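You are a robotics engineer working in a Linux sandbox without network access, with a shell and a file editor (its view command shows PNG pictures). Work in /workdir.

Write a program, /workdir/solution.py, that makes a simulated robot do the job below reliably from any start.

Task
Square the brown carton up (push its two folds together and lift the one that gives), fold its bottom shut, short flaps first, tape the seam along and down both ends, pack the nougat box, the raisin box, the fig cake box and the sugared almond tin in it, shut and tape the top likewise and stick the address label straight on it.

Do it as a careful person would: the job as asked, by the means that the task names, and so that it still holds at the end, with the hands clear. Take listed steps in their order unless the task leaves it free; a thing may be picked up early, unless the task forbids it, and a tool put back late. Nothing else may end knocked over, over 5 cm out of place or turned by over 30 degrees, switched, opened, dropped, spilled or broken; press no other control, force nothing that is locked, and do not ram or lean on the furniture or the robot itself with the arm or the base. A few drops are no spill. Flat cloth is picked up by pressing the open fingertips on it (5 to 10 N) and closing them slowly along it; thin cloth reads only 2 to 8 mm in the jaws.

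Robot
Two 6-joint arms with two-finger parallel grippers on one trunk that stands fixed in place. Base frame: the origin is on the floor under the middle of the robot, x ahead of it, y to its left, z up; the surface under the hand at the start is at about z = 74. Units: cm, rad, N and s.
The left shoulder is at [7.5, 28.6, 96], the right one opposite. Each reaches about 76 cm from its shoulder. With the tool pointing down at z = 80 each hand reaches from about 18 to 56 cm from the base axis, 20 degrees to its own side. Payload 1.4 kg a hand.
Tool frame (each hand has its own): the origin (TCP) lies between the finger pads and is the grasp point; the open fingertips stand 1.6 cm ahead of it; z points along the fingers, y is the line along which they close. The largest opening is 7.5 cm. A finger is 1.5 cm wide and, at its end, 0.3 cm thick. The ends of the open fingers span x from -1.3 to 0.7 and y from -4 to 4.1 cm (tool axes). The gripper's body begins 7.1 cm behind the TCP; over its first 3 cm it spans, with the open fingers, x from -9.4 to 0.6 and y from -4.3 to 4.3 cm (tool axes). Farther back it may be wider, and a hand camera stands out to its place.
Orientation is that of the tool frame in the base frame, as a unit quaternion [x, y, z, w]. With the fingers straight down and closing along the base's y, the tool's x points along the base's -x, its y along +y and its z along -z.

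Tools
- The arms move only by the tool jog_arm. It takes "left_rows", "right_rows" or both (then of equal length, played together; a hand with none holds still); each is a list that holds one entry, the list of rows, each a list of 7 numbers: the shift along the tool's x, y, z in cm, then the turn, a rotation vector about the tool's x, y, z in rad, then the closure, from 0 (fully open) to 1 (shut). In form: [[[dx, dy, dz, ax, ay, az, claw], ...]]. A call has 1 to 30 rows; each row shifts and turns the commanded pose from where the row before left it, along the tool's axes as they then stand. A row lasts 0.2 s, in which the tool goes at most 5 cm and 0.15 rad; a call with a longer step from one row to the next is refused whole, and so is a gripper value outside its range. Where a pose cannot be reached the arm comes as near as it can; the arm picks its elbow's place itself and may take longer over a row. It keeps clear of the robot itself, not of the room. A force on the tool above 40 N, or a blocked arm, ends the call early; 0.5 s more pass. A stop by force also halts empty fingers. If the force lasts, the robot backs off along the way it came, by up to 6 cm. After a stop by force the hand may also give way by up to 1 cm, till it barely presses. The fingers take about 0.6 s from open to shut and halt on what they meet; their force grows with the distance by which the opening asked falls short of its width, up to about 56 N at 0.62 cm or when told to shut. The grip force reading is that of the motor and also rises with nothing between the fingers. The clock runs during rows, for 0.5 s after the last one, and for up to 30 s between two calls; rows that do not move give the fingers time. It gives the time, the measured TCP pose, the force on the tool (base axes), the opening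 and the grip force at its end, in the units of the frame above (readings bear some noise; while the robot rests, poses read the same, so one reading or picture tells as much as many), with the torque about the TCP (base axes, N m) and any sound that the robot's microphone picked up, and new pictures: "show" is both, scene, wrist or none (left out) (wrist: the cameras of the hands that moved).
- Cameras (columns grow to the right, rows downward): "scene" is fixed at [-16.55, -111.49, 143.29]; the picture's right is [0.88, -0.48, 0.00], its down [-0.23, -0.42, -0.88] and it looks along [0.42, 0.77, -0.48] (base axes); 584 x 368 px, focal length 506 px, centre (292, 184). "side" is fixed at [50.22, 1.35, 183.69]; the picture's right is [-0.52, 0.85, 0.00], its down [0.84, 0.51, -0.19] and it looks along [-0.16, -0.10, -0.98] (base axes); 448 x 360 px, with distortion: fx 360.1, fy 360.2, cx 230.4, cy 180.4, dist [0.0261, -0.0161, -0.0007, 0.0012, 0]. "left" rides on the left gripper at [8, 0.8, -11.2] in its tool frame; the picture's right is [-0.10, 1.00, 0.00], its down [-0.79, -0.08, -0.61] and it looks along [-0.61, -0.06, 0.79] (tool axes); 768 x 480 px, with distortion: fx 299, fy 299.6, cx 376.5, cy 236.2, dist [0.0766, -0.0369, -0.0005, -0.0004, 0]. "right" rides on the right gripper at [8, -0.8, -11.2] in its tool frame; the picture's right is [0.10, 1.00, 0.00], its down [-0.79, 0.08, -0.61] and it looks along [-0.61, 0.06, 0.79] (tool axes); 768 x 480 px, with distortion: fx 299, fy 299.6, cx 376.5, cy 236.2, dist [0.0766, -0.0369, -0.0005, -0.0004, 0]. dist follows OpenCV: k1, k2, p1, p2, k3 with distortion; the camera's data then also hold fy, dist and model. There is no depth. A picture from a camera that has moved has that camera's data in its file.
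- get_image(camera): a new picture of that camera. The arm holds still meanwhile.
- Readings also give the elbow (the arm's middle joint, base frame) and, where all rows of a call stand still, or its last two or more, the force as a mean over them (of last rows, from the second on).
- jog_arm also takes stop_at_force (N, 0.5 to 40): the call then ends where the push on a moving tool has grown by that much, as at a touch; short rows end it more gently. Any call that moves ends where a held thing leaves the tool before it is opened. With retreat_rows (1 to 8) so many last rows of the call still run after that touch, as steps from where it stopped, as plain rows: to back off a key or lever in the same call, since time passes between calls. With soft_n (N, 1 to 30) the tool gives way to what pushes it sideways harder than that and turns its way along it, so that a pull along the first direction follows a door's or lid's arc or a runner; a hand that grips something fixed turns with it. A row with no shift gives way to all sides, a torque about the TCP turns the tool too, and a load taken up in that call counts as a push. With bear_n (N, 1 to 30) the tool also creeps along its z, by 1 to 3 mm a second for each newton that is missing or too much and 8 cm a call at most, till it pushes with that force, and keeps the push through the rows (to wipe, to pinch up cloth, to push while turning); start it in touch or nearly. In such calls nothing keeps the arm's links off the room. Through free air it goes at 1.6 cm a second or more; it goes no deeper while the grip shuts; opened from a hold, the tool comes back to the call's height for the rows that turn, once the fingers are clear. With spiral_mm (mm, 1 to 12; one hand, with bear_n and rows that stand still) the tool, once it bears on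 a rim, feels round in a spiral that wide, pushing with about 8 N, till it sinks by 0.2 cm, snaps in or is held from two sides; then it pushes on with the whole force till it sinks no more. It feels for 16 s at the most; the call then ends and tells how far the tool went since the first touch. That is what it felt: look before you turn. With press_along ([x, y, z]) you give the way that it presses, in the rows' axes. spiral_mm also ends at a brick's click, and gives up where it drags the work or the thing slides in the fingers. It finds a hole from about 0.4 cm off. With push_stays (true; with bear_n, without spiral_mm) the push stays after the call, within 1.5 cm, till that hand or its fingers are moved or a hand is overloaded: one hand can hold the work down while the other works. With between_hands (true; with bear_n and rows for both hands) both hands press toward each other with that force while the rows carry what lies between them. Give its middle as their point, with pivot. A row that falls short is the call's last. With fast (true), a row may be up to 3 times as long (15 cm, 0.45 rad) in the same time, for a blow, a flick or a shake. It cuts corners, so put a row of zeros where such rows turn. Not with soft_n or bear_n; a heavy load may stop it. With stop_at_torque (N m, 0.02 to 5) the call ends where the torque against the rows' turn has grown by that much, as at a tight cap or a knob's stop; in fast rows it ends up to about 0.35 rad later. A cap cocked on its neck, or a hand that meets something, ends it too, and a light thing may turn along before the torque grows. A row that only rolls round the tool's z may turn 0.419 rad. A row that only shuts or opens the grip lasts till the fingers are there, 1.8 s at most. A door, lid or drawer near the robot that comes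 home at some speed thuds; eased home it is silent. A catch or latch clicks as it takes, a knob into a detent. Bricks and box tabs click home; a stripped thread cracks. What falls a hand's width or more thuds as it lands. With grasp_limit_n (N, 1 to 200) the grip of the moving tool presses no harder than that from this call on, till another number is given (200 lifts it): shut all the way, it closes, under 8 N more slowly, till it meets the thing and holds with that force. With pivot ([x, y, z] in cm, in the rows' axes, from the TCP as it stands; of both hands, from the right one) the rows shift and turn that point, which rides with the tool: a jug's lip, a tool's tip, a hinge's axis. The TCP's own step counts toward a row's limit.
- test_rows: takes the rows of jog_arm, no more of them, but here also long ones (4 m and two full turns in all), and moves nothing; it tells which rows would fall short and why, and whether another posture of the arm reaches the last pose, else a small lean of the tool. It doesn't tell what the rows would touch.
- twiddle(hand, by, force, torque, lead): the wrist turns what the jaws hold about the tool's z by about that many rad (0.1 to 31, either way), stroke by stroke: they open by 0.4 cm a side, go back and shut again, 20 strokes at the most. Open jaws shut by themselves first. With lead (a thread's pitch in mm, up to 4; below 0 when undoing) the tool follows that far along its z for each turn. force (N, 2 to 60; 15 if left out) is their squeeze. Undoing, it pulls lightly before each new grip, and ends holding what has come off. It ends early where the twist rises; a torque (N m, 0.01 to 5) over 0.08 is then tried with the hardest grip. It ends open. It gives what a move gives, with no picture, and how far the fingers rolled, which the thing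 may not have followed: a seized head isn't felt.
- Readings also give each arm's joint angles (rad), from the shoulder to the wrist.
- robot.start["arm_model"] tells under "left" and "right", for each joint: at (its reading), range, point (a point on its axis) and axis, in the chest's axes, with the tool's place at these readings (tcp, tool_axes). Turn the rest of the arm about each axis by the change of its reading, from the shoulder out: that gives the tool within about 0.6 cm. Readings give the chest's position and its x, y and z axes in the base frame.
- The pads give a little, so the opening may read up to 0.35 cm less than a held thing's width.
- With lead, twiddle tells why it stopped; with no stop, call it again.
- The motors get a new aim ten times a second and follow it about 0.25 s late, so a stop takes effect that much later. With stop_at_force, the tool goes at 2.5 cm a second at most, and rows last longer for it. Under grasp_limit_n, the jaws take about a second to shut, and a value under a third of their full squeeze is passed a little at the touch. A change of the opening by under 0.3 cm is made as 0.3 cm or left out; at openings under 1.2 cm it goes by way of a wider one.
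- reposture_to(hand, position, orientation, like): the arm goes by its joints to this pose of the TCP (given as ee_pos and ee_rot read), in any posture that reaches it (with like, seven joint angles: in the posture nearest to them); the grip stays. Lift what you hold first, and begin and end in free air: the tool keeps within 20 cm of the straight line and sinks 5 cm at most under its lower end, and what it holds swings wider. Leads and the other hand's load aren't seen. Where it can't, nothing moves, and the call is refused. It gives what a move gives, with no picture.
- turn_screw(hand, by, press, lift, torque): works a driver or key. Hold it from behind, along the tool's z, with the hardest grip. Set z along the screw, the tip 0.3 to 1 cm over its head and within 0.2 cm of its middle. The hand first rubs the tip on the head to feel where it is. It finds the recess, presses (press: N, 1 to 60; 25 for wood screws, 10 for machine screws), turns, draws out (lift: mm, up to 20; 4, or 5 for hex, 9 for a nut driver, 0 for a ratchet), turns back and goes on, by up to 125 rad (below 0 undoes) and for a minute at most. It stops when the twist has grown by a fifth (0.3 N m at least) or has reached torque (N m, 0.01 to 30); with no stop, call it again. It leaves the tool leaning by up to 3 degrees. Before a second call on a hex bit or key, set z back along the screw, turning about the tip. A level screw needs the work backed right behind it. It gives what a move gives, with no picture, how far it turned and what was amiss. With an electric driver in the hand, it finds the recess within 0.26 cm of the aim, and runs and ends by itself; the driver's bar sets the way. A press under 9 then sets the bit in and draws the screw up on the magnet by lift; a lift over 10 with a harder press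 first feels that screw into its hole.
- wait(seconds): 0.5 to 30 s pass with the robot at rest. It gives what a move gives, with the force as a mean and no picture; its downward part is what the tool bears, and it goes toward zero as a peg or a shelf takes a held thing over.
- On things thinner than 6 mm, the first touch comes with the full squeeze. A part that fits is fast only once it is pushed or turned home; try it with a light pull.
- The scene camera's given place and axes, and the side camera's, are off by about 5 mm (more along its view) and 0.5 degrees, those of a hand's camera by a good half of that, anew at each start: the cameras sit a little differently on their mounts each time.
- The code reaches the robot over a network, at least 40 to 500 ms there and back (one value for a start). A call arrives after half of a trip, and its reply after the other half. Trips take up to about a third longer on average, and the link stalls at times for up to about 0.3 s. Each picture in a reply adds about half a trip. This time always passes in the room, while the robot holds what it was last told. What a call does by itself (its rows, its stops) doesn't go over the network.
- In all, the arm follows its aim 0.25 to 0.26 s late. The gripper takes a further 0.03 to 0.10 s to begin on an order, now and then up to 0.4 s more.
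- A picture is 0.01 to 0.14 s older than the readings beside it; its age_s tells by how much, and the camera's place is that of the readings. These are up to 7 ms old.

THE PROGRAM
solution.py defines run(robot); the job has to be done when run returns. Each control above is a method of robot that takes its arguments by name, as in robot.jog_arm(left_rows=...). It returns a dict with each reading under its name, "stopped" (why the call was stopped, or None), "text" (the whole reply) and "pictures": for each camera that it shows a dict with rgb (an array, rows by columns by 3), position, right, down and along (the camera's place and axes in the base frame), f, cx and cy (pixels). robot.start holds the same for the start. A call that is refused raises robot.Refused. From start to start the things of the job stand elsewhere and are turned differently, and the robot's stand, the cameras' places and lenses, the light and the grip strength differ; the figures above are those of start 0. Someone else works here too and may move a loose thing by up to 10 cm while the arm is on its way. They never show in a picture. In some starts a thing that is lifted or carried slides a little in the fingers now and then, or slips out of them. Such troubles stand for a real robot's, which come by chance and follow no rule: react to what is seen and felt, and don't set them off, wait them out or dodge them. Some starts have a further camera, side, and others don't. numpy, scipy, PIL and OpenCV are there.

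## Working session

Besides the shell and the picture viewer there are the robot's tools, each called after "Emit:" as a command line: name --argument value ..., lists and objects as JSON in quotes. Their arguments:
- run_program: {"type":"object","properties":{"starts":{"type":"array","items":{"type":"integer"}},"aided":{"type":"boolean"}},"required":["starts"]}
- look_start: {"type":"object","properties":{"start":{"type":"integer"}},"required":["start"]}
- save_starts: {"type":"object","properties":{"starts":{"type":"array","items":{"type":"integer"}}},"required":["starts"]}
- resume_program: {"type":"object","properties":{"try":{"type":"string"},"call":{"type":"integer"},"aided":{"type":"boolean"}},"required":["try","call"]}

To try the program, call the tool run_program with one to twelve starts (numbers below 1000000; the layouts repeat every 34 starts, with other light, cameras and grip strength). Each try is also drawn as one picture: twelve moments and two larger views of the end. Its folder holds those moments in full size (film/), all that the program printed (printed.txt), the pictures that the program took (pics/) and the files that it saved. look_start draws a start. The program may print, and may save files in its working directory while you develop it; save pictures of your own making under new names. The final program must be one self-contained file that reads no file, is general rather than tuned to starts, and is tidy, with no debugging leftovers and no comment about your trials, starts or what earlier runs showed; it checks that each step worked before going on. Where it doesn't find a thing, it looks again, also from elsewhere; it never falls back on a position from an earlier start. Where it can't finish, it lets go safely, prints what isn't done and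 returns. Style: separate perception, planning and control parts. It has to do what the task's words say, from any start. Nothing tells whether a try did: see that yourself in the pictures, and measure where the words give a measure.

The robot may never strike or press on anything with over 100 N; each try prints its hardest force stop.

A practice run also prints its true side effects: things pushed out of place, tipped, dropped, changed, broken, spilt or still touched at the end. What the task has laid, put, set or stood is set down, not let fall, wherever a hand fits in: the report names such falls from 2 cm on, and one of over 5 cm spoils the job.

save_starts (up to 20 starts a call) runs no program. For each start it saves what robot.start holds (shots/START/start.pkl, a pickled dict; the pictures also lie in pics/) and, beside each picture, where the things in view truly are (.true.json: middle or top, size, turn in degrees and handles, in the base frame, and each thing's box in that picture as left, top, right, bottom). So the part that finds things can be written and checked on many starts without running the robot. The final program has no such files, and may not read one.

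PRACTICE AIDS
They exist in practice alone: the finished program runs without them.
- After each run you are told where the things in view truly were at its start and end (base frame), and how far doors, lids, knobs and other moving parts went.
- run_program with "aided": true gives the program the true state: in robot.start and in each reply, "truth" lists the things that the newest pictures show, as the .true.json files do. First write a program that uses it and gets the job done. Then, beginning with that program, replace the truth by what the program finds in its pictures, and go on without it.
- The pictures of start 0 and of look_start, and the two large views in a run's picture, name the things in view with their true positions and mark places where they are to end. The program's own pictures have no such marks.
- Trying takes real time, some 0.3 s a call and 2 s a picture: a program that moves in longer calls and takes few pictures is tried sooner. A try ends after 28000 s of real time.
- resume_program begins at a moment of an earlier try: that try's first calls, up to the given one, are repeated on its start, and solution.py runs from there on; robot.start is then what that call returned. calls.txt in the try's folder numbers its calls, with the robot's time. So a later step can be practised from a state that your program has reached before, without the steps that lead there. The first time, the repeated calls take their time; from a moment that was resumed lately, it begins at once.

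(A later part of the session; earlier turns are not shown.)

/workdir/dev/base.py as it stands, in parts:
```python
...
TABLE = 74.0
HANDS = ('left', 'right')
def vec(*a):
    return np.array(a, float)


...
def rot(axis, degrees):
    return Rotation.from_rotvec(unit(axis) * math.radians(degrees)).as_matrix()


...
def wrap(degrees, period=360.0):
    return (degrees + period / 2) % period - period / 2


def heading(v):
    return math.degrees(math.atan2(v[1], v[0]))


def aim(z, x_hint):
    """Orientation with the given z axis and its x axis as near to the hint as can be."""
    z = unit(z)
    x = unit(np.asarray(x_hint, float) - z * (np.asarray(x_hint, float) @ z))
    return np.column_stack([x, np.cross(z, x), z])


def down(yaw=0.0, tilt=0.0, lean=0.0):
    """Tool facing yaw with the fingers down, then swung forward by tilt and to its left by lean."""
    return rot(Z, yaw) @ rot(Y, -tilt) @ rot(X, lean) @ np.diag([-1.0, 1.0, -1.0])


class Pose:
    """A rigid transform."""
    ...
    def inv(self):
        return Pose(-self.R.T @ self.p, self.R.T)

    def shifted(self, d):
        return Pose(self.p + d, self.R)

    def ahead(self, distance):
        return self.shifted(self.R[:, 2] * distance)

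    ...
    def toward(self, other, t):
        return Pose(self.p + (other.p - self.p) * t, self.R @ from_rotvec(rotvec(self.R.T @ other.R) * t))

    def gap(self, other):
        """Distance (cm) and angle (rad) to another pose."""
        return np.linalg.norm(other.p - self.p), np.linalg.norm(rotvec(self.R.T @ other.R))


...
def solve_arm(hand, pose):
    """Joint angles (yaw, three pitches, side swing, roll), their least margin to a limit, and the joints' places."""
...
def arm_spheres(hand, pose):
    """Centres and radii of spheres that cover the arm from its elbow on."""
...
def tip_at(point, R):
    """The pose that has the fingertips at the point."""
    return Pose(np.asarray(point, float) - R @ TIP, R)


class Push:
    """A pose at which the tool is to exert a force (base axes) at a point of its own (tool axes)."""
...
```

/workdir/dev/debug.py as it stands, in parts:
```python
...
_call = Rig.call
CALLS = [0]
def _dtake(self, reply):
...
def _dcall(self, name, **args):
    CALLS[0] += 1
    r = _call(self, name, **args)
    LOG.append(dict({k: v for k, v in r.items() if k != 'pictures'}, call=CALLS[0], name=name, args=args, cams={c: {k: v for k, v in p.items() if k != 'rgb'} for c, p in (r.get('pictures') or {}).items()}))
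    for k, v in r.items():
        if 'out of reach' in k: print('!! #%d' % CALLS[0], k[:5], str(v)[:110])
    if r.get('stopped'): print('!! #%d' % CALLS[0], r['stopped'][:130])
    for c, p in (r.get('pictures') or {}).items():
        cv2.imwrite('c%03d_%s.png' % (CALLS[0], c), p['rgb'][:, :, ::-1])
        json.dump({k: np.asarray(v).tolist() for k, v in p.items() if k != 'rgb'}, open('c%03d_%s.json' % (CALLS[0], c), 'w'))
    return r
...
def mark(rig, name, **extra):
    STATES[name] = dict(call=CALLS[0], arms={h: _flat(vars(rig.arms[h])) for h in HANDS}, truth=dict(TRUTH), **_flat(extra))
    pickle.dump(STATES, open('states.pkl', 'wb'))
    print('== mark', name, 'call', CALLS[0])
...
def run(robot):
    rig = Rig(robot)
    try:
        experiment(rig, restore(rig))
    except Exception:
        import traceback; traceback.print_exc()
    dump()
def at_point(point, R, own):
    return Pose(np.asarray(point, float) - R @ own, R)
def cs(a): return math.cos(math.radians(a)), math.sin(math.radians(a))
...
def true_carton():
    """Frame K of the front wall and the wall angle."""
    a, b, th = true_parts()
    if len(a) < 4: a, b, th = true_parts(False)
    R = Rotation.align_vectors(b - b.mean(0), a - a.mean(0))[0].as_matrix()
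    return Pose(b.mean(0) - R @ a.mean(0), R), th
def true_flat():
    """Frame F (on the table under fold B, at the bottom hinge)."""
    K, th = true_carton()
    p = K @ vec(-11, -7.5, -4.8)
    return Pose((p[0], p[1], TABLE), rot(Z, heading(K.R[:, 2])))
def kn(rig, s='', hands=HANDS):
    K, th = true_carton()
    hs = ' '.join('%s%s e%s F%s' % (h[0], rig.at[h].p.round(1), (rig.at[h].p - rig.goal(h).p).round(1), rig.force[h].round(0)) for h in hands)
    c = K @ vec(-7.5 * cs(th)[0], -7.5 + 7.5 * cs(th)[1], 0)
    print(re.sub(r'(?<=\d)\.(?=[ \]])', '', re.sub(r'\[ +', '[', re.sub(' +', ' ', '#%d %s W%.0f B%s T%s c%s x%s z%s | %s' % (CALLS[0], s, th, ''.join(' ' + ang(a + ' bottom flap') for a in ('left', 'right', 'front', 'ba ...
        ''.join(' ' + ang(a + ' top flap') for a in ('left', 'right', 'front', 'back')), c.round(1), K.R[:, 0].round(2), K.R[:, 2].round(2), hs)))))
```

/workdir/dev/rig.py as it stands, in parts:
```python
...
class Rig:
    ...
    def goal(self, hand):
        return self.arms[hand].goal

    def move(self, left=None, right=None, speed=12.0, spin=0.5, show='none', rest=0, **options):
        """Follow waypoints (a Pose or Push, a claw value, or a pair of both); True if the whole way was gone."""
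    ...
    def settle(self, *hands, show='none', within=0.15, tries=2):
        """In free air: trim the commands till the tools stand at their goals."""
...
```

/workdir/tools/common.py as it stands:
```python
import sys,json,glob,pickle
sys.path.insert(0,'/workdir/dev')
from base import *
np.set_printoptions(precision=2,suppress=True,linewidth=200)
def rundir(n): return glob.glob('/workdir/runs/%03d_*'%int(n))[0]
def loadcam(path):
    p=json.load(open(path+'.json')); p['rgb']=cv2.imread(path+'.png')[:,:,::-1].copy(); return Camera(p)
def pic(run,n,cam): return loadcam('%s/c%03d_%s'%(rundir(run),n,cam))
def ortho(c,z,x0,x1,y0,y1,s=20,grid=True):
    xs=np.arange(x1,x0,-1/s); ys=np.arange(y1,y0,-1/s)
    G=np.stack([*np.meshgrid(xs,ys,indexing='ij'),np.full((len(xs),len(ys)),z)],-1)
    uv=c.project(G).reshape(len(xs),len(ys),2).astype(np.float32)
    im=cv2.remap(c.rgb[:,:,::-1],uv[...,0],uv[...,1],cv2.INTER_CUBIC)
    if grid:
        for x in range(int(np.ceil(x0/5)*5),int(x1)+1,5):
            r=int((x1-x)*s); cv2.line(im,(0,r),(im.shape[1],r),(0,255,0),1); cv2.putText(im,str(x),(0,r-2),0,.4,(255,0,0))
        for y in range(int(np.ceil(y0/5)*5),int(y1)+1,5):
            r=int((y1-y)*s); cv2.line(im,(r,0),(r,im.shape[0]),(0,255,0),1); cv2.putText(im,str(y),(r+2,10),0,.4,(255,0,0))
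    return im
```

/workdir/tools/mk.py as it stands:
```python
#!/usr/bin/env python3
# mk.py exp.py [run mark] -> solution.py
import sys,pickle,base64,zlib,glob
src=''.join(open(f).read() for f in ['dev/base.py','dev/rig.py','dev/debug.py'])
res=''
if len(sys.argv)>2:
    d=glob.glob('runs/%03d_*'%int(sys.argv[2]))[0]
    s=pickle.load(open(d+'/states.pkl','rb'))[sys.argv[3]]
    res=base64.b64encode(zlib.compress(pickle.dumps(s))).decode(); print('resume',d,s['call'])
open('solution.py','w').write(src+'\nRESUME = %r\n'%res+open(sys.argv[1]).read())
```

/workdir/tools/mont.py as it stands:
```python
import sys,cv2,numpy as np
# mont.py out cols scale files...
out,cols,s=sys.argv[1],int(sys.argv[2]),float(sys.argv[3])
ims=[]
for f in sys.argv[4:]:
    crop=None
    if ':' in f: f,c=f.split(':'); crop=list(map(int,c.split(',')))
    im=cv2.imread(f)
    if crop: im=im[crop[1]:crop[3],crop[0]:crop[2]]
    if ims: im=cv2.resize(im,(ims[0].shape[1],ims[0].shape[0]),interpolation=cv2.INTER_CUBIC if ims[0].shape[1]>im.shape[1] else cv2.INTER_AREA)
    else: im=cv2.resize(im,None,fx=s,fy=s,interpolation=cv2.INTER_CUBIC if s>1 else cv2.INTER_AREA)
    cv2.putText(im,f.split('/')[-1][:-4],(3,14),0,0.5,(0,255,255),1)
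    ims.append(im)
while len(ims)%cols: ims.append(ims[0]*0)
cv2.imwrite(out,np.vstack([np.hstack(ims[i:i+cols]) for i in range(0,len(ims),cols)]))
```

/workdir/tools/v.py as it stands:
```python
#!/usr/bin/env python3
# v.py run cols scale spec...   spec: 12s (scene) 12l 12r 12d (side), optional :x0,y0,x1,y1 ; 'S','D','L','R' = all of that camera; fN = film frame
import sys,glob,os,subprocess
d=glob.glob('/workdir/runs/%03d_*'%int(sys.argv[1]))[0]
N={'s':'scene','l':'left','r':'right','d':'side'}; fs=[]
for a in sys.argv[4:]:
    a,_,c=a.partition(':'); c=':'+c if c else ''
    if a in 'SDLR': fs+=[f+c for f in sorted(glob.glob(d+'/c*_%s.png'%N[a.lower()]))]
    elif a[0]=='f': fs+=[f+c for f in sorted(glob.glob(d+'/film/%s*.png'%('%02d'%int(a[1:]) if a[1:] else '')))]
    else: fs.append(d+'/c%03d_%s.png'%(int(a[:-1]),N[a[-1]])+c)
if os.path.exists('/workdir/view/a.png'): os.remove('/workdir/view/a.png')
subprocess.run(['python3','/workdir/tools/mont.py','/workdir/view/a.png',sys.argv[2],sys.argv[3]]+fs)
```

```bash
cd /workdir
cp dev/exp.py dev/exp_square.py
cat > /tmp/t.py <<'E'
import sys,itertools; sys.path.insert(0,'/workdir/tools')
from common import *
HULL=np.array([[8.4,0,-12],[9.5,0,-11],[-9.4,5,-7],[-9.4,-5,-7],[-9.4,5,-9],[-9.4,-5,-9],[.6,6.2,-7],[.6,-6.2,-7]])
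def low(h,P):
    c,r=arm_spheres(h,P); return min((P@HULL)[:,2].min(),(c[2:,2]-r[2:]).min())
def hand(h,c,lam,d,flip,yaw=0):
    inw=-Y if h=='left' else Y
    dv=rot(Y,d)@X
    R=rot(Z,yaw)@aim(inw*math.cos(math.radians(lam))+dv*math.sin(math.radians(lam)),dv*flip)
    return tip_at(c-rot(Z,yaw)@inw*7.7,R)
for cx,cy in ((44,-12),(48,-22),(40,-15),(46,-5)):
  for h in HANDS:
    res=[]
    for l0,l1,d0,flip in itertools.product((10,20,30,38),(20,30,38),(-10,0,10,20,30,40),(1,-1)):
        m=9;lo=99
        for t,z in ((0,87),(0,93),(.25,93),(.5,93),(.75,93),(1,93),(1,83)):
            P=hand(h,vec(cx,cy,z),l0+(l1-l0)*t,d0+90*t,flip)
            m=min(m,solve_arm(h,P)[1]); lo=min(lo,low(h,P))
        res.append((min(m,.3)+.03*min(lo-82,0),round(m,2),round(lo,1),l0,l1,d0,flip))
    res.sort(reverse=True); print(cx,cy,h,[tuple(map(float,r[1:])) for r in res[:3]])
E
python3 /tmp/t.py
python3 - <<'E'
import json,glob
for s in range(34):
    T={}
    for f in glob.glob(f'/workdir/shots/{s}/pics/*.true.json'):
        j=json.load(open(f)); j=j if isinstance(j,list) else j.get('things',j)
        for t in j: T[t['name']]=t
    g=lambda n:(lambda t:'%3.0f,%3.0f'%tuple(t['centre'][:2]) if t else '   ?   ')(T.get(n))
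    print(s,'C',g('brown carton'),'%4.0f'%T['brown carton']['yaw'] if 'brown carton' in T else '?','lab',g('address label'),'n',g('nougat box'),'r',g('raisin box'),'f',g('fig cake box'),'t',g('sugared almond tin'))
E
```

```text
44 -12 left [(0.42, 81.1, 38.0, 30.0, 30.0, 1.0), (0.42, 81.1, 30.0, 30.0, 30.0, 1.0), (0.33, 81.1, 20.0, 30.0, 30.0, 1.0)]
44 -12 right [(0.17, 80.2, 30.0, 38.0, 10.0, -1.0), (0.1, 81.3, 20.0, 38.0, 10.0, 1.0), (0.11, 80.2, 38.0, 38.0, 10.0, -1.0)]
48 -22 left [(0.41, 78.4, 38.0, 20.0, 20.0, 1.0), (0.41, 78.4, 30.0, 20.0, 20.0, 1.0), (0.41, 78.4, 20.0, 20.0, 20.0, 1.0)]
48 -22 right [(-0.09, 80.8, 38.0, 38.0, 0.0, -1.0), (-0.09, 80.8, 30.0, 38.0, 0.0, -1.0), (-0.24, 80.8, 30.0, 38.0, 0.0, 1.0)]
40 -15 left [(0.38, 83.1, 38.0, 38.0, 30.0, 1.0), (0.38, 83.1, 30.0, 38.0, 30.0, 1.0), (0.38, 81.4, 38.0, 30.0, 40.0, 1.0)]
40 -15 right [(0.14, 80.2, 30.0, 38.0, 10.0, -1.0), (0.13, 80.2, 38.0, 38.0, 10.0, -1.0), (0.1, 78.6, 38.0, 30.0, 10.0, -1.0)]
46 -5 left [(0.22, 82.8, 38.0, 38.0, 20.0, 1.0), (0.23, 81.1, 38.0, 30.0, 30.0, 1.0), (0.23, 81.1, 30.0, 30.0, 30.0, 1.0)]
46 -5 right [(0.24, 80.2, 20.0, 38.0, 10.0, -1.0), (0.24, 78.6, 20.0, 30.0, 10.0, -1.0), (0.26, 76.0, 38.0, 20.0, 20.0, -1.0)]
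0 C  40,-14  -90 lab  50, 13 n  42, 24 r  25, 20 f  28,  6 t  41,  1
1 C  42,-13   13 lab  56, 14 n  45, 19 r  33, 21 f  34,  9 t  42, 35
2 C  45,-28  -93 lab  55,  3 n  45, 16 r  30, 13 f  33, -8 t  43,  4
3 C  32, -7  -68 lab  54, 13 n  44, 16 r  34, 38 f  28, 11 t  49, -2
4 C  43, -6  -66 lab  60, 22 n  40, 36 r  34, 26 f  38, 14 t  50, 14
5 C    ?    ? lab  50, 14 n  42, 36 r  31, 22 f  30, 10 t  39, 10
6 C  46,-14  -73 lab  61, 11 n  40, 24 r  31, 21 f  35, 10 t  52,  9
7 C    ?    ? lab  53,  5 n  53, 26 r  40, 21 f  40,  9 t  78,  6
8 C  45, -4  -90 lab  55, 23 n  40, 37 r  33, 23 f  29, 12 t  50, 34
9 C    ?    ? lab  66, 18 n  50, 32 r  39, 19 f  37,  7 t  45,  7
10 C  43, -9  -76 lab  54, 13 n  41,  9 r  35, 18 f  41, 28 t  56,  1
11 C  45, -8  -85 lab  58, 12 n  54, 31 r  40, 27 f  46, 12 t  73, 27
12 C  42,-17  -57 lab  54, 20 n  41, 23 r  52,  4 f  40,  7 t  62,  4
13 C  44,-14   -9 lab  58, 19 n  48, 15 r  38, 30 f  38, 13 t  55,  1
14 C  55,-20  -90 lab  65,  8 n  53, 12 r  44, 20 f  46,  4 t  57, -1
15 C  49,-23  -63 lab  61,  9 n  50, 16 r  41, 28 f  38, 10 t  41, -2
16 C  41,-22  -77 lab  55,  3 n  40,  6 r  29,  9 f  27, -7 t  57,-13
17 C  51,-21  -90 lab  63, 12 n  52,  1 r  40, 16 f  41, -1 t  49, 15
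18 C    ?    ? lab  65,  8 n  53, 12 r  45, 20 f  42, -2 t  62, -4
19 C  47,-32 -108 lab  59,  1 n  46,  7 r  33, 11 f  32, -2 t  34,-15
20 C  43,-12 -103 lab  53, 22 n  34, 27 r  35,  9 f  25,  9 t  47,  9
21 C  37,-11  -73 lab  54, 24 n  43, 21 r  36, 34 f  33, 21 t  61, -1
22 C  45, -4  -90 lab  55, 23 n  35, 38 r  33, 26 f  35, 16 t  60, 12
23 C  54,-29 -104 lab  60, -4 n  54, 16 r  42, -0 f  32, -3 t  46,-10
24 C  54,-21  -91 lab  66,  9 n  56, 21 r  43, 21 f  46,  5 t  57,  7
25 C  47,-11 -102 lab  55, 18 n  46, 31 r  30, 33 f  36, 10 t  48, 10
26 C  37, -4  -82 lab  51, 15 n  48, 30 r  36, 39 f  34, 22 t  37, 12
27 C  50,-24 -104 lab  63,  4 n  50, 15 r  37,  6 f  49,  2 t  59, -7
28 C  53,-18  -96 lab  68,  2 n  56, 17 r  45, 18 f  49,  2 t  39,-11
29 C  40,-20  -85 lab  60,  7 n  43, 19 r  32, 18 f  45,  0 t  60, 19
30 C  43,-21  -80 lab  66,  6 n  50, 15 r  37, 10 f  42, -1 t  52, -1
31 C  36,-16  -66 lab  54, 16 n  38, 14 r  27, 29 f  29,  4 t  46,  2
32 C  49,-10  -91 lab  64, 26 n  55, 22 r  44, 29 f  42, 11 t  53,  8
33 C  40,-10  -61 lab  57, 15 n  60, 26 r  38, 35 f  43, 24 t  43, 13
```

```bash
cd /workdir; cat > dev/steps.py <<'E'
def skim(rig, h, poses, own, want):
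    for P in poses:
        rig.move(**{h: P}, speed=2.5, rest=1)
        rig.arms[h].trim = rig.arms[h].trim + 0.8 * Z * (want - (rig.at[h] @ own)[2])
def true_box():
    K, th = true_carton()
    return Pose(K @ vec(-7.5 * cs(th)[0], -7.5 + 7.5 * cs(th)[1], 0), K.R @ rot(Z, (90 - th) / 2))
def stand(near=0):
    B = true_box()
    return Pose((B.p[0], B.p[1], TABLE), rot(Z, near + wrap(heading(B.R[:, 0]) - near, 180)))
PARK = {'left': Pose((30, 22, 104), down(-15, 15)), 'right': Pose((30, -34, 104), down(10, 15))}
def tumble(rig, B, corners, up, target, force=4.0, gap=7.5):
    """B: box frame; corners: hull in the box frame; up: how far over the middle the hands hold."""
    n = B.R[:, 1] * np.sign(B.R[1, 1])
    H = Pose(B.p + Z * up, rot(Z, heading(n) - 90))
    pts = H.inv() @ (B @ corners)
    depth = lambda a: -(pts @ rot(Y, a).T)[:, 2].min()
    def hands(H, a, out=0, f=0):
        d = rot(Y, 25 + a) @ X
        L = H @ tip_at(Y * (7.7 + out), aim(-Y * cs(36)[0] + d * cs(36)[1], d))
        R = H @ tip_at(-Y * (7.8 + out), rot(X, 55) @ down(0, 5))
        return dict(left=Push(L, -H.R[:, 1] * f), right=Push(R, H.R[:, 1] * f))
    h0 = hands(H.shifted(Z * 10), 0, 6)
    rig.move(left=(h0['left'], 1 - gap / 7.5), right=(h0['right'], 1), speed=18, spin=0.7)
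    rig.move(**hands(H, 0, 3), rest=1); rig.settle(*HANDS)
    rig.move(**hands(H, 0, 0), speed=4)
    rig.move(**hands(H, 0, 0, force), speed=3, rest=1); kn(rig, 'held')
    E = Pose((target[0], target[1], H.p[2]), rot(Z, target[2]))
    for angles in ((0, 15, 30, 45), (60, 75, 90)):
        way = []
        for a in angles:
            P = H.toward(E, min(1, a / 60)); P.p[2] = TABLE + depth(a) + 2.5
            way.append(hands(P, a, 0, force))
        rig.move(left=[w['left'] for w in way], right=[w['right'] for w in way], speed=8, rest=1, show='scene'); kn(rig, 'turn')
    P.p[2] = TABLE + depth(90) - 0.3
    rig.move(**hands(P, 90, 0, force), speed=3, rest=1); kn(rig, 'down')
    rig.move(**hands(P, 90, 0.5, 0), speed=3)
    way = [hands(P, 90, 5), hands(P.shifted(Z * 12), 90, 7)]
    rig.move(left=[w['left'] for w in way], right=[w['right'] for w in way], show='scene'); kn(rig, 'free', [])
def swivel(rig, S, half, top, target, flap=0):
    """Pinch the near flap and turn the carton clockwise. S: stand frame with x away from the robot."""
    G = Pose((-half, 0, top - 7.5), rot(Y, -flap)) @ Pose((0, 0, 6.0), down(90, 30))
    P = S @ G
    rig.move(right=[(P.ahead(-7).shifted(Z * 2), 0.3)], speed=18, spin=0.7)
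    rig.move(right=P, rest=1); rig.settle('right')
    rig.move(right=1, rest=5); kn(rig, 'pinch %.2f' % rig.gap['right'], ['right'])
    E = Pose((target[0], target[1], TABLE), rot(Z, target[2]))
    rig.move(right=[S.toward(E, t).shifted(Z * 0.7) @ G for t in np.linspace(0, 1, 7)] + [E @ G], speed=8, rest=1); rig.settle('right'); kn(rig, 'yawed', ['right'])
    rig.move(right=0.3, rest=3)
    rig.move(right=(E @ G).ahead(-7).shifted(Z * 2), show='scene'); kn(rig, 'free', [])
def fold(rig, S, half, hinge, moment, angles, r=5.5):
    """Fold the left and the right flap of the stand frame S (y across their hinges) at once."""
    def hands(a, f=0, out=0, up=0):
        c, sn = cs(a); d = {}
        for h, sg in (('left', 1), ('right', -1)):
            own = vec(-1 + 1.5 * np.clip((a - 30) / 30, 0, 1), 0, 1.6)
            p = vec(0, sg * (half + out - r * sn + 0.2 * c), hinge + up + r * c + 0.2 * sn)
            d[h] = Push(S @ at_point(p, down(-90 * sg, 45), own), S.R @ vec(0, -sg * c, -sn) * f, own)
        return d
    h0 = hands(0, 0, 7, 7)
    rig.move(left=(h0['left'], 1), right=(h0['right'], 1), speed=18, spin=0.7)
    rig.move(**hands(0, 0, 4.5), rest=1); rig.settle(*HANDS)
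    rig.move(**hands(0), speed=4)
    for a in angles:
        rig.move(**hands(a, moment / r * min(1, a / 25)), speed=5, rest=1, show='scene' if a in (60, angles[-1]) else 'none'); kn(rig, 'fold%d' % a)
    mark(rig, 'folded%d' % half)
    way = [hands(75), hands(45, 0, 0, 2), hands(0, 0, 5, 6)]
    rig.move(left=[w['left'] for w in way], right=[w['right'] for w in way], speed=8, show='scene'); kn(rig, 'free', [])
OPEN_HULL = np.array([[x, y, z] for x in (-11.2, 11.2) for y in (-7.5, 7.5) for z in (-12.3, 12.3)])
E
cat > dev/exp.py <<'E'
def experiment(rig, s):
    F, y0, z = s['F'], s['y0'], s['z']
    g = 3.5
    own = vec(-0.25, g / 2, 1.6)
    U = lambda y, z, lean=32, yaw=0: F @ at_point((1.5, y, z), rot(Z, yaw) @ rot(X, -lean) @ down(0, 8), own)
    def Q(a, lean, fa, fn, dr=0, yaw=0):
        c, sn = cs(a); r = 22.2 + dr
        return Push(U(y0 - 22.2 + r * c, z + r * sn, lean, yaw), F.R @ (vec(0, -sn, c) * fn - vec(0, c, sn) * fa), own)
    rig.move(left=Q(0, 32, 3, 0), speed=2.5, rest=1)
    rig.move(left=[Q(*w) for w in [(5, 42, 3, 1, 0, 0), (12, 58, 3, 1.5, -.3, 5), (22, 66, 2, 2, -1, 15), (40, 66, 1, 2, -1.5, 20), (60, 64, 0, 2, -2, 25), (80, 62, 0, 2, -2.3, 25), (96, 62, 0, 2, -2.5, 25)]], speed=7, rest=1); kn(rig, 'open', [])
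    P = rig.goal('left')
    rig.move(left=(P, 0), rest=3)
    rig.move(left=P.shifted(F.R[:, 1] * 7), speed=5); kn(rig, 'let go', [])
    P = rig.goal('right')
    rig.move(right=[P.shifted(Z * 1), P.shifted(vec(-5, 0, 3)), P.shifted(vec(-6, -6, 16)), Pose((32, -42, 100), down(0, 10))], speed=12); kn(rig, 'unpinned', [])
    mark(rig, 'square')
    tumble(rig, true_box(), OPEN_HULL, 1.5, (43, -12, 0))
    mark(rig, 'up')
    rig.move(left=PARK['left'], speed=20)
    swivel(rig, stand(), 11, 24.2, (42, -12, -90))
    mark(rig, 'yawed')
    fold(rig, stand(90) @ Pose(R=rot(Z, -90)), 11, 16.7, 30, (20, 40, 60, 90, 120))
    mark(rig, 'shorts')
E
sed -i "s#\['dev/base.py','dev/rig.py','dev/debug.py'\]#['dev/base.py','dev/rig.py','dev/debug.py','dev/steps.py']#" tools/mk.py; python3 tools/mk.py dev/exp.py 33 fold
```

```text
resume runs/033_start8 27
```

Emit:
resume_program --try "033_start8" --call 27 --aided true

```text
start 8: the program ran to its end; ended at 109 s after 37 calls; force stops 0; side effects: none; picture: runs/034_start8/film.png
truly, at the start (base frame, cm): brown carton middle [44.7, -4.5, 74.2], turned -90.0 degrees; nougat box middle [39.6, 37.1, 75.2], turned -98.0 degrees; brown carton inside top [40.5, -4.5, 81.8], turned -90.0 degrees; raisin box middle [32.9, 23.4, 75.8], turned 22.0 degrees; fig cake box middle [29.1, 12.1, 75.5], turned 95.0 degrees; sugared almond tin middle [50.3, 34.2, 76.9], turned -42.0 degrees; address label middle [55.2, 23.0, 81.5], turned -90.0 degrees; brown carton front bottom flap middle [36.1, -4.5, 74.2], turned to 0.0 degrees (shut 90.0, open 0.0); brown carton left bottom flap middle [36.5, -1.0, 74.8], turned to 0.0 degrees (shut 90.0, open 0.0); brown carton back bottom flap middle [36.1, -19.5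, 75.1], turned to 0.0 degrees (shut 90.0, open 0.0); brown carton left wall middle [44.7, -1.0, 74.8], turned to 2.0 degrees (shut 90.0, open 0.0); brown carton right bottom flap middle [36.5, -23.0, 74.4], turned to -0.0 degrees (shut 90.0, open 0.0); label feeder middle [57.8, 23.0, 77.7], turned -90.0 degrees; brown carton back wall middle [44.7, -19.5, 75.1], turned to 178.0 degrees (shut 90.0, open 0.0); brown carton right wall middle [44.7, -23.0, 74.4], turned to 2.0 degrees (shut 90.0, open 0.0); brown carton left top flap middle [52.9, -1.0, 74.8], turned to 0.0 degrees (shut 90.0, open 0.0)
truly, at the end (base frame, cm): brown carton middle [49.2, -9.7, 74.2], turned -80.0 degrees; nougat box middle [39.6, 37.1, 75.2], turned -98.0 degrees; brown carton inside top [45.1, -10.4, 81.8], turned -80.0 degrees; raisin box middle [32.9, 23.4, 75.8], turned 22.0 degrees; fig cake box middle [29.1, 12.1, 75.5], turned 95.0 degrees; sugared almond tin middle [50.3, 34.2, 76.9], turned -42.0 degrees; address label middle [55.2, 23.0, 81.5], turned -90.0 degrees; brown carton left bottom flap middle [40.5, -7.5, 76.2], turned to 0.8 degrees (shut 90.0, open 0.0); brown carton front bottom flap middle [40.7, -11.2, 74.2], turned to 0.1 degrees (shut 90.0, open 0.0); brown carton left wall middle [48.6, -6.0, 76.3], turned to 13.1 degrees (shut 90.0, open 0.0); brown carton back bottom flap middle [43.6, -25.5, 79.3], turned to -21.0 degrees (shut 90.0, open 0.0); brown carton right bottom flap middle [44.4, -29.2, 75.9], turned to 0.1 degrees (shut 90.0, open 0.0); brown carton back wall middle [51.8, -24.0, 78.0], turned to 166.9 degrees (shut 90.0, open 0.0); brown carton left top flap middle [56.7, -4.5, 76.3], turned to -0.8 degrees (shut 90.0, open 0.0); brown carton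 right wall middle [52.5, -27.7, 75.9], turned to 13.1 degrees (shut 90.0, open 0.0); brown carton front top flap middle [57.7, -8.1, 74.2], turned to 0.8 degrees (shut 90.0, open 0.0)
truly, parts that move: brown carton front bottom flap turns from 90 (shut) to 0 (open) degrees: 0 at the start, -0.2 to 0.2 on the way, 0.1 at the end; brown carton left bottom flap turns from 90 (shut) to 0 (open) degrees: 0 at the start, 0 to 0.8 on the way, 0.8 at the end; brown carton back bottom flap turns from 90 (shut) to 0 (open) degrees: 0 at the start, -57.3 to 0.5 on the way, -21 at the end; brown carton left wall turns from 90 (shut) to 0 (open) degrees: 2 at the start, 2 to 97.7 on the way, 13.1 at the end; brown carton right bottom flap turns from 90 (shut) to 0 (open) degrees: -0 at the start, -0.1 to 1.3 on the way, 0.1 at the end; brown carton back wall turns from 90 (shut) to 0 (open) degrees: 178 at the start, 82.3 to 178 on the way, 166.9 at the end; brown carton right wall turns from 90 (shut) to 0 (open) degrees: 2 at the start, 2 to 97.7 on the way, 13.1 at the end; brown carton left top flap turns from 90 (shut) to 0 (open) degrees: 0 at the start, -2.5 to 0 on the way, -0.8 at the end
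0.98 0 ] z[0.98 0.18 0 ] | 
== mark up call 44
!! #45 left  row 2 (row 2: the arm would meet the robot's body; short by 1.5 cm and 0.035 rad)
#50 pinch 0.00 W13 B 1 0 0 -21 T -1 1~ 1 -1~ c[50.5 -16.9 76.1] x[-0.18 0.98 0 ] z[0.98 0.18 -0 ] | r[48.8 -6.5 97 ] e[0.3 -0.4 0.3] F[1 -2 -0]
#53 yawed W13 B 1 0 0 -21 T -1 1~ 1 -1~ c[50.5 -16.9 76.1] x[-0.18 0.98 0 ] z[0.98 0.18 -0 ] | r[42.2 -1 97.1] e[0.2 0 0.4] F[-2 -0 -1]
#55 free W13 B 1 0 0 -21 T -1 1~ 1 -1~ c[50.5 -16.9 76.1] x[-0.18 0.98 0 ] z[0.98 0.18 -0 ] | 
== mark yawed call 55
!! #56 left  row 1 (row 1: the arm would meet the robot's body; short by 3.3 cm and 0.105 rad)
!! #57 left  row 4 (row 4: the arm would meet the other arm; short by 2.3 cm and 0.087 rad)
!! #57 right row 4 (row 4: the arm would meet the other arm; short by 0.6 cm and 0.0 rad)
!! #58 left  row 1 (row 1: the arm would meet the other arm; short by 1.5 cm and 0.035 rad)
!! #59 left  row 1 (row 1: the arm would meet the other arm; short by 1.5 cm and 0.035 rad)
#59 fold20 W13 B 1 0 0 -21 T -1 1~ 1 -1~ c[50.5 -16.9 76.1] x[-0.18 0.98 0 ] z[0.98 0.18 -0 ] | l[33.2 -12.6 83.3] e[0 0 0] F[-0 0 -2] r[40.3 -2.8 97.2] e[-12.1 25 0.8] F[2 3 0]
!! #60 left  row 1 (row 1: the arm would meet the other arm; short by 1.8 cm and 0.052 rad)
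#60 fold40 W13 B 1 0 0 -21 T -1 1~ 1 -1~ c[50.5 -16.9 76.1] x[-0.18 0.98 0 ] z[0.98 0.18 -0 ] | l[33.3 -12.6 83.4] e[0 0 0] F[0 -0 -2] r[40.4 -2.9 97.2] e[-11.7 22.9 1.3] F[0 0 0]
!! #61 left  row 1 (row 1: the arm would meet the other arm; short by 1.8 cm and 0.052 rad)
#61 fold60 W13 B 1 0 0 -21 T -1 1~ 1 -1~ c[50.5 -16.9 76.1] x[-0.18 0.98 0 ] z[0.98 0.18 -0 ] | l[33.3 -12.6 83.4] e[0 0 0] F[1 0 -2] r[40.5 -2.9 97.2] e[-11.3 21 2.1] F[1 1 0]
!! #62 left  row 1 (row 1: the arm would meet the other arm; short by 1.6 cm and 0.052 rad)
#62 fold90 W13 B 1 0 0 -21 T -1 1~ 1 -1~ c[50.5 -16.9 76.1] x[-0.18 0.98 0 ] z[0.98 0.18 -0 ] | l[33.3 -12.6 83.4] e[0 0 0] F[-1 -0 -2] r[40.5 -2.8 97.2] e[-11.1 20.2 4.8] F[1 2 1]
!! #63 left  row 1 (row 1: the arm would meet the other arm; short by 1.6 cm and 0.052 rad)
#63 fold120 W13 B 1 0 0 -21 T -1 1~ 1 -1~ c[50.5 -16.9 76.1] x[-0.18 0.98 0 ] z[0.98 0.18 -0 ] | l[33.3 -12.6 83.4] e[0 0 0] F[-0 -0 -1] r[40.5 -2.8 97.1] e[-11.2 20.8 7.5] F[1 1 0]
== mark folded11 call 63
!! #64 left  row 1 (row 1: the arm would meet the other arm; short by 2.4 cm and 0.07 rad)
#64 free W13 B 1 0 0 -21 T -1 1~ 1 -1~ c[50.5 -16.9 76.1] x[-0.18 0.98 0 ] z[0.98 0.18 -0 ] | 
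== mark shorts call 64
```

```bash
cd /workdir; head -12 runs/034_start8/printed.txt | cut -c1-220; python3 tools/v.py 34 3 0.8 S
```

```text
#29 open W98 B 0 1 0 -27 T -1 ? 1 -1~ c[49 -24.7 85.4] x[0 -0.14 0.99] z[0.98 0.21 0.02] | 
#31 let go W69 B 0 -0 0 -27 T -1 ? 1 -1~ c[48.2 -19.4 84.7] x[-0.07 0.35 0.94] z[0.98 0.2 -0 ] | 
#33 unpinned W58 B 0 0~ -0 -27 T -1 ? 1 -1 c[48.5 -21.4 83.7] x[-0.12 0.52 0.84] z[0.97 0.23 0 ] | 
== mark square call 33
!! #34 right row 9 (row 9: joint 4 at its end (1 is at the shoulder); short by 0.9 cm and 0.052 rad)
!! #35 right row 2 (row 2: joint 4 at its end (1 is at the shoulder); short by 2.1 cm and 0.087 rad)
!! #38 right row 4 (row 4: joint 4 at its end (1 is at the shoulder); short by 0.7 cm and 0.035 rad)
!! #39 right row 3 (row 3: joint 4 at its end (1 is at the shoulder); short by 0.6 cm and 0.035 rad)
#39 held W15 B 0 0 0 -21 T -1~ ? 1~ -1 c[48.8 -16.1 76.4] x[-0.12 0.99 0 ] z[0.99 0.12 0.01] | l[31.2 -20.2 79.9] e[-14.5 -7.6 -5.6] F[-0 0 0] r[43.7 -35.9 93.4] e[0 0 0] F[-3 1 -1]
!! #40 right row 1 (row 1: joint 4 at its end (1 is at the shoulder); short by 1.4 cm and 0.07 rad)
#40 turn W16 B 0 0 0 -21 T -1~ 1 1~ -1~ c[49 -16 76.4] x[-0.09 1 0 ] z[1 0.09 -0 ] | l[33.5 -17.8 80.8] e[-10.1 -12.5 -15.3] F[0 -2 -1] r[43.9 -35.7 93.1] e[0 0 0] F[-1 1 0]
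#41 turn W12 B 1 0 0 -21 T -1~ 1 1~ -1 c[50 -16.7 76 ] x[-0.15 0.99 0 ] z[0.99 0.15 0 ] | l[31.3 -21.1 80 ] e[-12 -18.3 -9.5] F[-2 2 4] r[41.5 -19.3 90.8] e[-1.1 1.8 1.1] F[-1 -1 1]
```

View /workdir/view/a.png

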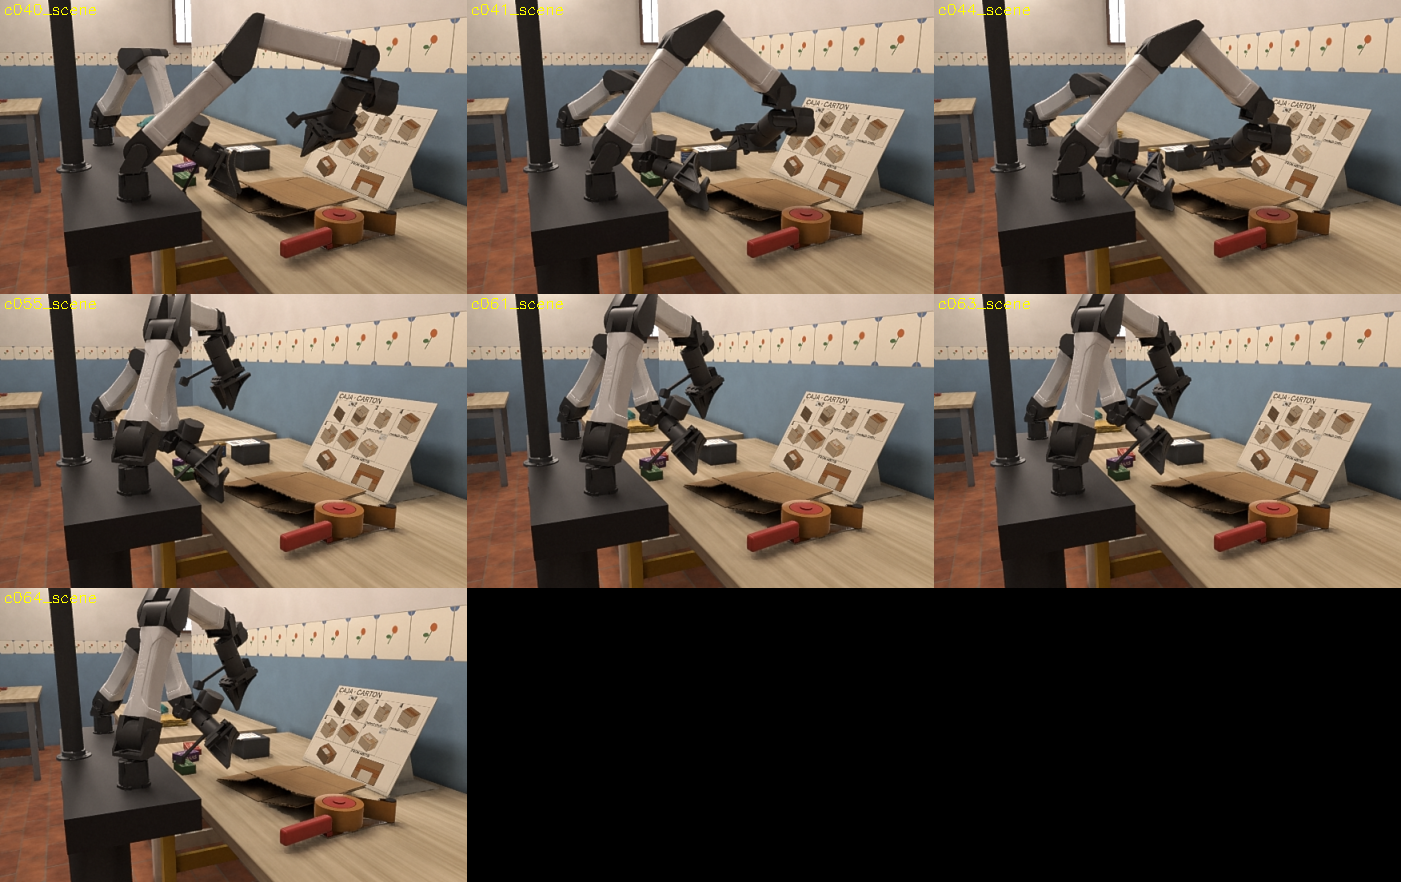

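```bash
cd /workdir
python3 - <<'E'
s=open('dev/debug.py').read()
s=s.replace("""    for c, p in (r.get('pictures') or {}).items():
        cv2""","""    bad = [float(m) for m in re.findall(r'short by ([\\d.]+) cm', r.get('text', ''))]
    if STRICT[0] and name == 'jog_arm' and (r.get('stopped') or bad):
        STRICT[0] = False; _dcall(self, 'get_image', camera='scene'); kn(self, 'abort'); raise SystemExit
    for c, p in (r.get('pictures') or {}).items():
        cv2""").replace("CALLS = [0]","CALLS = [0]; STRICT = [True]").replace("    except Exception:","    except SystemExit:\n        pass\n    except Exception:")
open('dev/debug.py','w').write(s)
s=open('dev/steps.py').read()
a=s.index('def tumble'); b=s.index('def swivel')
s=s[:a]+'''def margin(hand, poses):
    return min(solve_arm(hand, getattr(p, 'pose', p))[1] for p in poses)
def best(hand, options, make, enough=0.25):
    return max(options, key=lambda o: min(margin(hand, make(o)), enough))
def tumble(rig, B, corners, up, target, force=4.0, gap=7.5, lean=0, guard=False):
    """B: box frame; corners: hull in the box frame; up: how far over the middle the hands hold."""
    n = B.R[:, 1] * np.sign(B.R[1, 1])
    H = Pose(B.p + Z * up, rot(Z, heading(n) - 90))
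    pts = H.inv() @ (B @ corners)
    depth = lambda a: -(pts @ rot(Y, a).T)[:, 2].min()
    def right(H, out, tilt):
        return H @ tip_at(-Y * (7.8 + out), rot(Y, -tilt) @ rot(X, 52) @ down(0))
    tilt = best('right', (10, 20, 30, 40, 50), lambda t: [right(H, 0, t), right(H.shifted(Z * 8), 5, t)])
    def hands(H, a, out=0, f=0, lean=0):
        d = rot(Y, 25 + a) @ X
        L = H @ tip_at(Y * (7.7 + out), rot(X, lean) @ aim(-Y * cs(36)[0] + d * cs(36)[1], d))
        return dict(left=Push(L, -H.R[:, 1] * f), right=Push(right(H, out, tilt), H.R[:, 1] * f))
    H0 = H.shifted(-H.R[:, 1] * (H.p[2] - TABLE) * math.tan(math.radians(lean)))
    if guard:
        rig.move(left=(hands(H0, 0, 1.2, 0, lean)['left'], 1 - gap / 7.5), speed=6); kn(rig, 'guard', ['left'])
        P = rig.goal('right')
        rig.move(right=[P.shifted(Z * 1), P.shifted(vec(-4, 0, 3)), P.shifted(vec(-7, -5, 12)), hands(H0.shifted(vec(-12, 0, 8)), 0, 9)['right'], hands(H0.shifted(Z * 2), 0, 7)['right']], speed=12); kn(rig, 'round', [])
        rig.move(right=hands(H0, 0, 3)['right'], rest=1)
    else:
        h0 = hands(H.shifted(Z * 10), 0, 6)
        rig.move(left=(h0['left'], 1 - gap / 7.5), right=(h0['right'], 1), speed=18, spin=0.7)
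        rig.move(**hands(H, 0, 3), rest=1)
    rig.settle(*HANDS)
    rig.move(**hands(H0, 0, 0, 0, lean), speed=4)
    rig.move(**hands(H0, 0, 0, force, lean), speed=3, rest=1, show='scene'); kn(rig, 'held')
    if lean:
        rig.move(**hands(H, 0, 0, force), speed=4, rest=1); kn(rig, 'upright')
    E = Pose((target[0], target[1], H.p[2]), rot(Z, target[2]))
    for angles in ((0, 15, 30, 45), (60, 75, 90)):
        way = []
        for a in angles:
            P = H.toward(E, min(1, a / 60)); P.p[2] = TABLE + depth(a) + 2.5
            way.append(hands(P, a, 0, force))
        rig.move(left=[w['left'] for w in way], right=[w['right'] for w in way], speed=8, rest=1, show='scene'); kn(rig, 'turn')
    P.p[2] = TABLE + depth(90) - 0.3
    rig.move(**hands(P, 90, 0, force), speed=3, rest=1); kn(rig, 'down')
    rig.move(**hands(P, 90, 0.5, 0), speed=3)
    way = [hands(P, 90, 5), hands(P.shifted(Z * 12), 90, 7)]
    rig.move(left=[w['left'] for w in way], right=[w['right'] for w in way], show='scene'); kn(rig, 'free', [])
'''+s[b:]
open('dev/steps.py','w').write(s)
s=open('dev/exp.py').read()
a=s.index('    rig.move(left=[Q('); b=s.index("    mark(rig, 'up')")
s=s[:a]+'''    rig.move(left=[Q(*w) for w in [(5, 42, 3, 1, 0, 0), (12, 58, 3, 1.5, -.3, 5), (22, 66, 2, 2, -1, 15), (40, 66, 1, 1, -1.5, 20), (60, 64, 0, 1, -2, 25), (80, 62, 0, 1, -2.3, 25), (96, 62, 0, 1, -2.5, 25), (116, 66, 0, 2, -2.5, 25)]], speed=7, rest=2); kn(rig, 'open', ['left'])
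    rig.move(left=[Q(108, 78, 0, 0, -3, 25), Q(103, 82, 0, 0, -7, 25)], speed=5, rest=1); kn(rig, 'ease', ['left'])
    F = true_flat()
    B = F @ Pose((4.8, -7.5, 11.2), np.column_stack([Z, -Y, X]))
    tumble(rig, B, OPEN_HULL, 1.5, (43, -12, 0), lean=12, guard=True)
'''+s[b:]
open('dev/exp.py','w').write(s)
E
python3 tools/mk.py dev/exp.py 33 fold
```

```text
resume runs/033_start8 27
```

Emit:
resume_program --try "033_start8" --call 27 --aided true

```text
start 8: the program ran to its end; ended at 72 s after 8 calls; force stops 0; side effects: pc carton front bottom is still touched; picture: runs/035_start8/film.png
truly, at the start (base frame, cm): brown carton middle [44.7, -4.5, 74.2], turned -90.0 degrees; nougat box middle [39.6, 37.1, 75.2], turned -98.0 degrees; brown carton inside top [40.5, -4.5, 81.8], turned -90.0 degrees; raisin box middle [32.9, 23.4, 75.8], turned 22.0 degrees; fig cake box middle [29.1, 12.1, 75.5], turned 95.0 degrees; sugared almond tin middle [50.3, 34.2, 76.9], turned -42.0 degrees; address label middle [55.2, 23.0, 81.5], turned -90.0 degrees; brown carton front bottom flap middle [36.1, -4.5, 74.2], turned to 0.0 degrees (shut 90.0, open 0.0); brown carton left bottom flap middle [36.5, -1.0, 74.8], turned to 0.0 degrees (shut 90.0, open 0.0); brown carton back bottom flap middle [36.1, -19.5, 75.1], turned to 0.0 degrees (shut 90.0, open 0.0); brown carton left wall middle [44.7, -1.0, 74.8], turned to 2.0 degrees (shut 90.0, open 0.0); brown carton right bottom flap middle [36.5, -23.0, 74.4], turned to -0.0 degrees (shut 90.0, open 0.0); label feeder middle [57.8, 23.0, 77.7], turned -90.0 degrees; brown carton back wall middle [44.7, -19.5, 75.1], turned to 178.0 degrees (shut 90.0, open 0.0); brown carton right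 wall middle [44.7, -23.0, 74.4], turned to 2.0 degrees (shut 90.0, open 0.0); brown carton left top flap middle [52.9, -1.0, 74.8], turned to 0.0 degrees (shut 90.0, open 0.0)
truly, at the end (base frame, cm): brown carton middle [47.5, -18.7, 85.3], turned -69.0 degrees; nougat box middle [39.6, 37.1, 75.2], turned -98.0 degrees; brown carton inside top [46.3, -27.4, 85.8], turned -69.0 degrees; raisin box middle [32.9, 23.4, 75.8], turned 22.0 degrees; fig cake box middle [29.1, 12.1, 75.5], turned 95.0 degrees; sugared almond tin middle [50.3, 34.2, 76.9], turned -42.0 degrees; address label middle [55.2, 23.0, 81.5], turned -90.0 degrees; brown carton front top flap middle [55.6, -15.8, 85.3], turned to 1.0 degrees (shut 90.0, open 0.0); brown carton front bottom flap middle [39.5, -21.8, 85.3], turned to 1.5 degrees (shut 90.0, open 0.0); brown carton back bottom flap middle [45.5, -37.3, 85.4], turned to -20.1 degrees (shut 90.0, open 0.0); brown carton left bottom flap middle [42.2, -28.1, 96.5], turned to 0.0 degrees (shut 90.0, open 0.0); brown carton left wall middle [50.0, -25.2, 96.5], turned to 86.1 degrees (shut 90.0, open 0.0); brown carton right wall middle [50.5, -26.6, 74.2], turned to 86.1 degrees (shut 90.0, open 0.0); brown carton left top flap middle [57.7, -22.3, 96.6], turned to -1.2 degrees (shut 90.0, open 0.0); brown carton back wall middle [52.9, -33.1, 85.4], turned to 93.9 degrees (shut 90.0, open 0.0); brown carton right top flap middle [58.2, -23.7, 74.3], turned to 1.3 degrees (shut 90.0, open 0.0)
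truly, parts that move: brown carton front bottom flap turns from 90 (shut) to 0 (open) degrees: 0 at the start, -0.7 to 1.9 on the way, 1.5 at the end; brown carton left bottom flap turns from 90 (shut) to 0 (open) degrees: 0 at the start, 0 to 0 on the way, 0 at the end; brown carton back bottom flap turns from 90 (shut) to 0 (open) degrees: 0 at the start, -29.6 to 0 on the way, -20.1 at the end; brown carton left wall turns from 90 (shut) to 0 (open) degrees: 2 at the start, 2 to 118.2 on the way, 86.1 at the end; brown carton right bottom flap turns from 90 (shut) to 0 (open) degrees: -0 at the start, -5 to 0.4 on the way, 0 at the end; brown carton back wall turns from 90 (shut) to 0 (open) degrees: 178 at the start, 61.8 to 178 on the way, 93.9 at the end; brown carton right wall turns from 90 (shut) to 0 (open) degrees: 2 at the start, 2 to 118.2 on the way, 86.1 at the end; brown carton left top flap turns from 90 (shut) to 0 (open) degrees: 0 at the start, -1.2 to 0 on the way, -1.2 at the end
#30 open W118 B 0 -5 -1 -19 T -1 ? 1 -1~ c[50.4 -28.2 84.3] x[0.13 -0.45 0.88] z[0.98 0.21 -0.04] | l[43.4 -25 94.9] e[0.2 -0.1 0.4] F[-2 3 1]
#31 ease W110 B 0 -2 2 -20 T -1 ? 1 -1~ c[50 -26.8 84.8] x[0.09 -0.33 0.94] z[0.98 0.21 -0.02] | l[42.4 -19.2 90.8] e[-0.1 -0 -0.6] F[-1 0 1]
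#32 guard W110 B 0 -2 2 -20 T -1 ? 1 -1~ c[50 -26.8 84.8] x[0.09 -0.33 0.94] z[0.98 0.21 -0.02] | l[46.7 -15.9 86.9] e[-0.1 0.1 -0.4] F[-1 -0 1]
!! #34 right row 15 (row 15: joint 4 at its end (1 is at the shoulder); short by 0.6 cm and 0.052 rad)
#35 abort W86 B 0 0~ 2 -20 T -1 1 1 -1~ c[50.2 -25.9 85.4] x[-0.02 0.06 1 ] z[0.94 0.35 0 ] | l[46.7 -15.9 86.8] e[-0.1 0.1 -0.5] F[-1 0 1] r[39.2 -41.5 94.1] e[7.7 -11.6 5.6] F[-1 1 -1]
```

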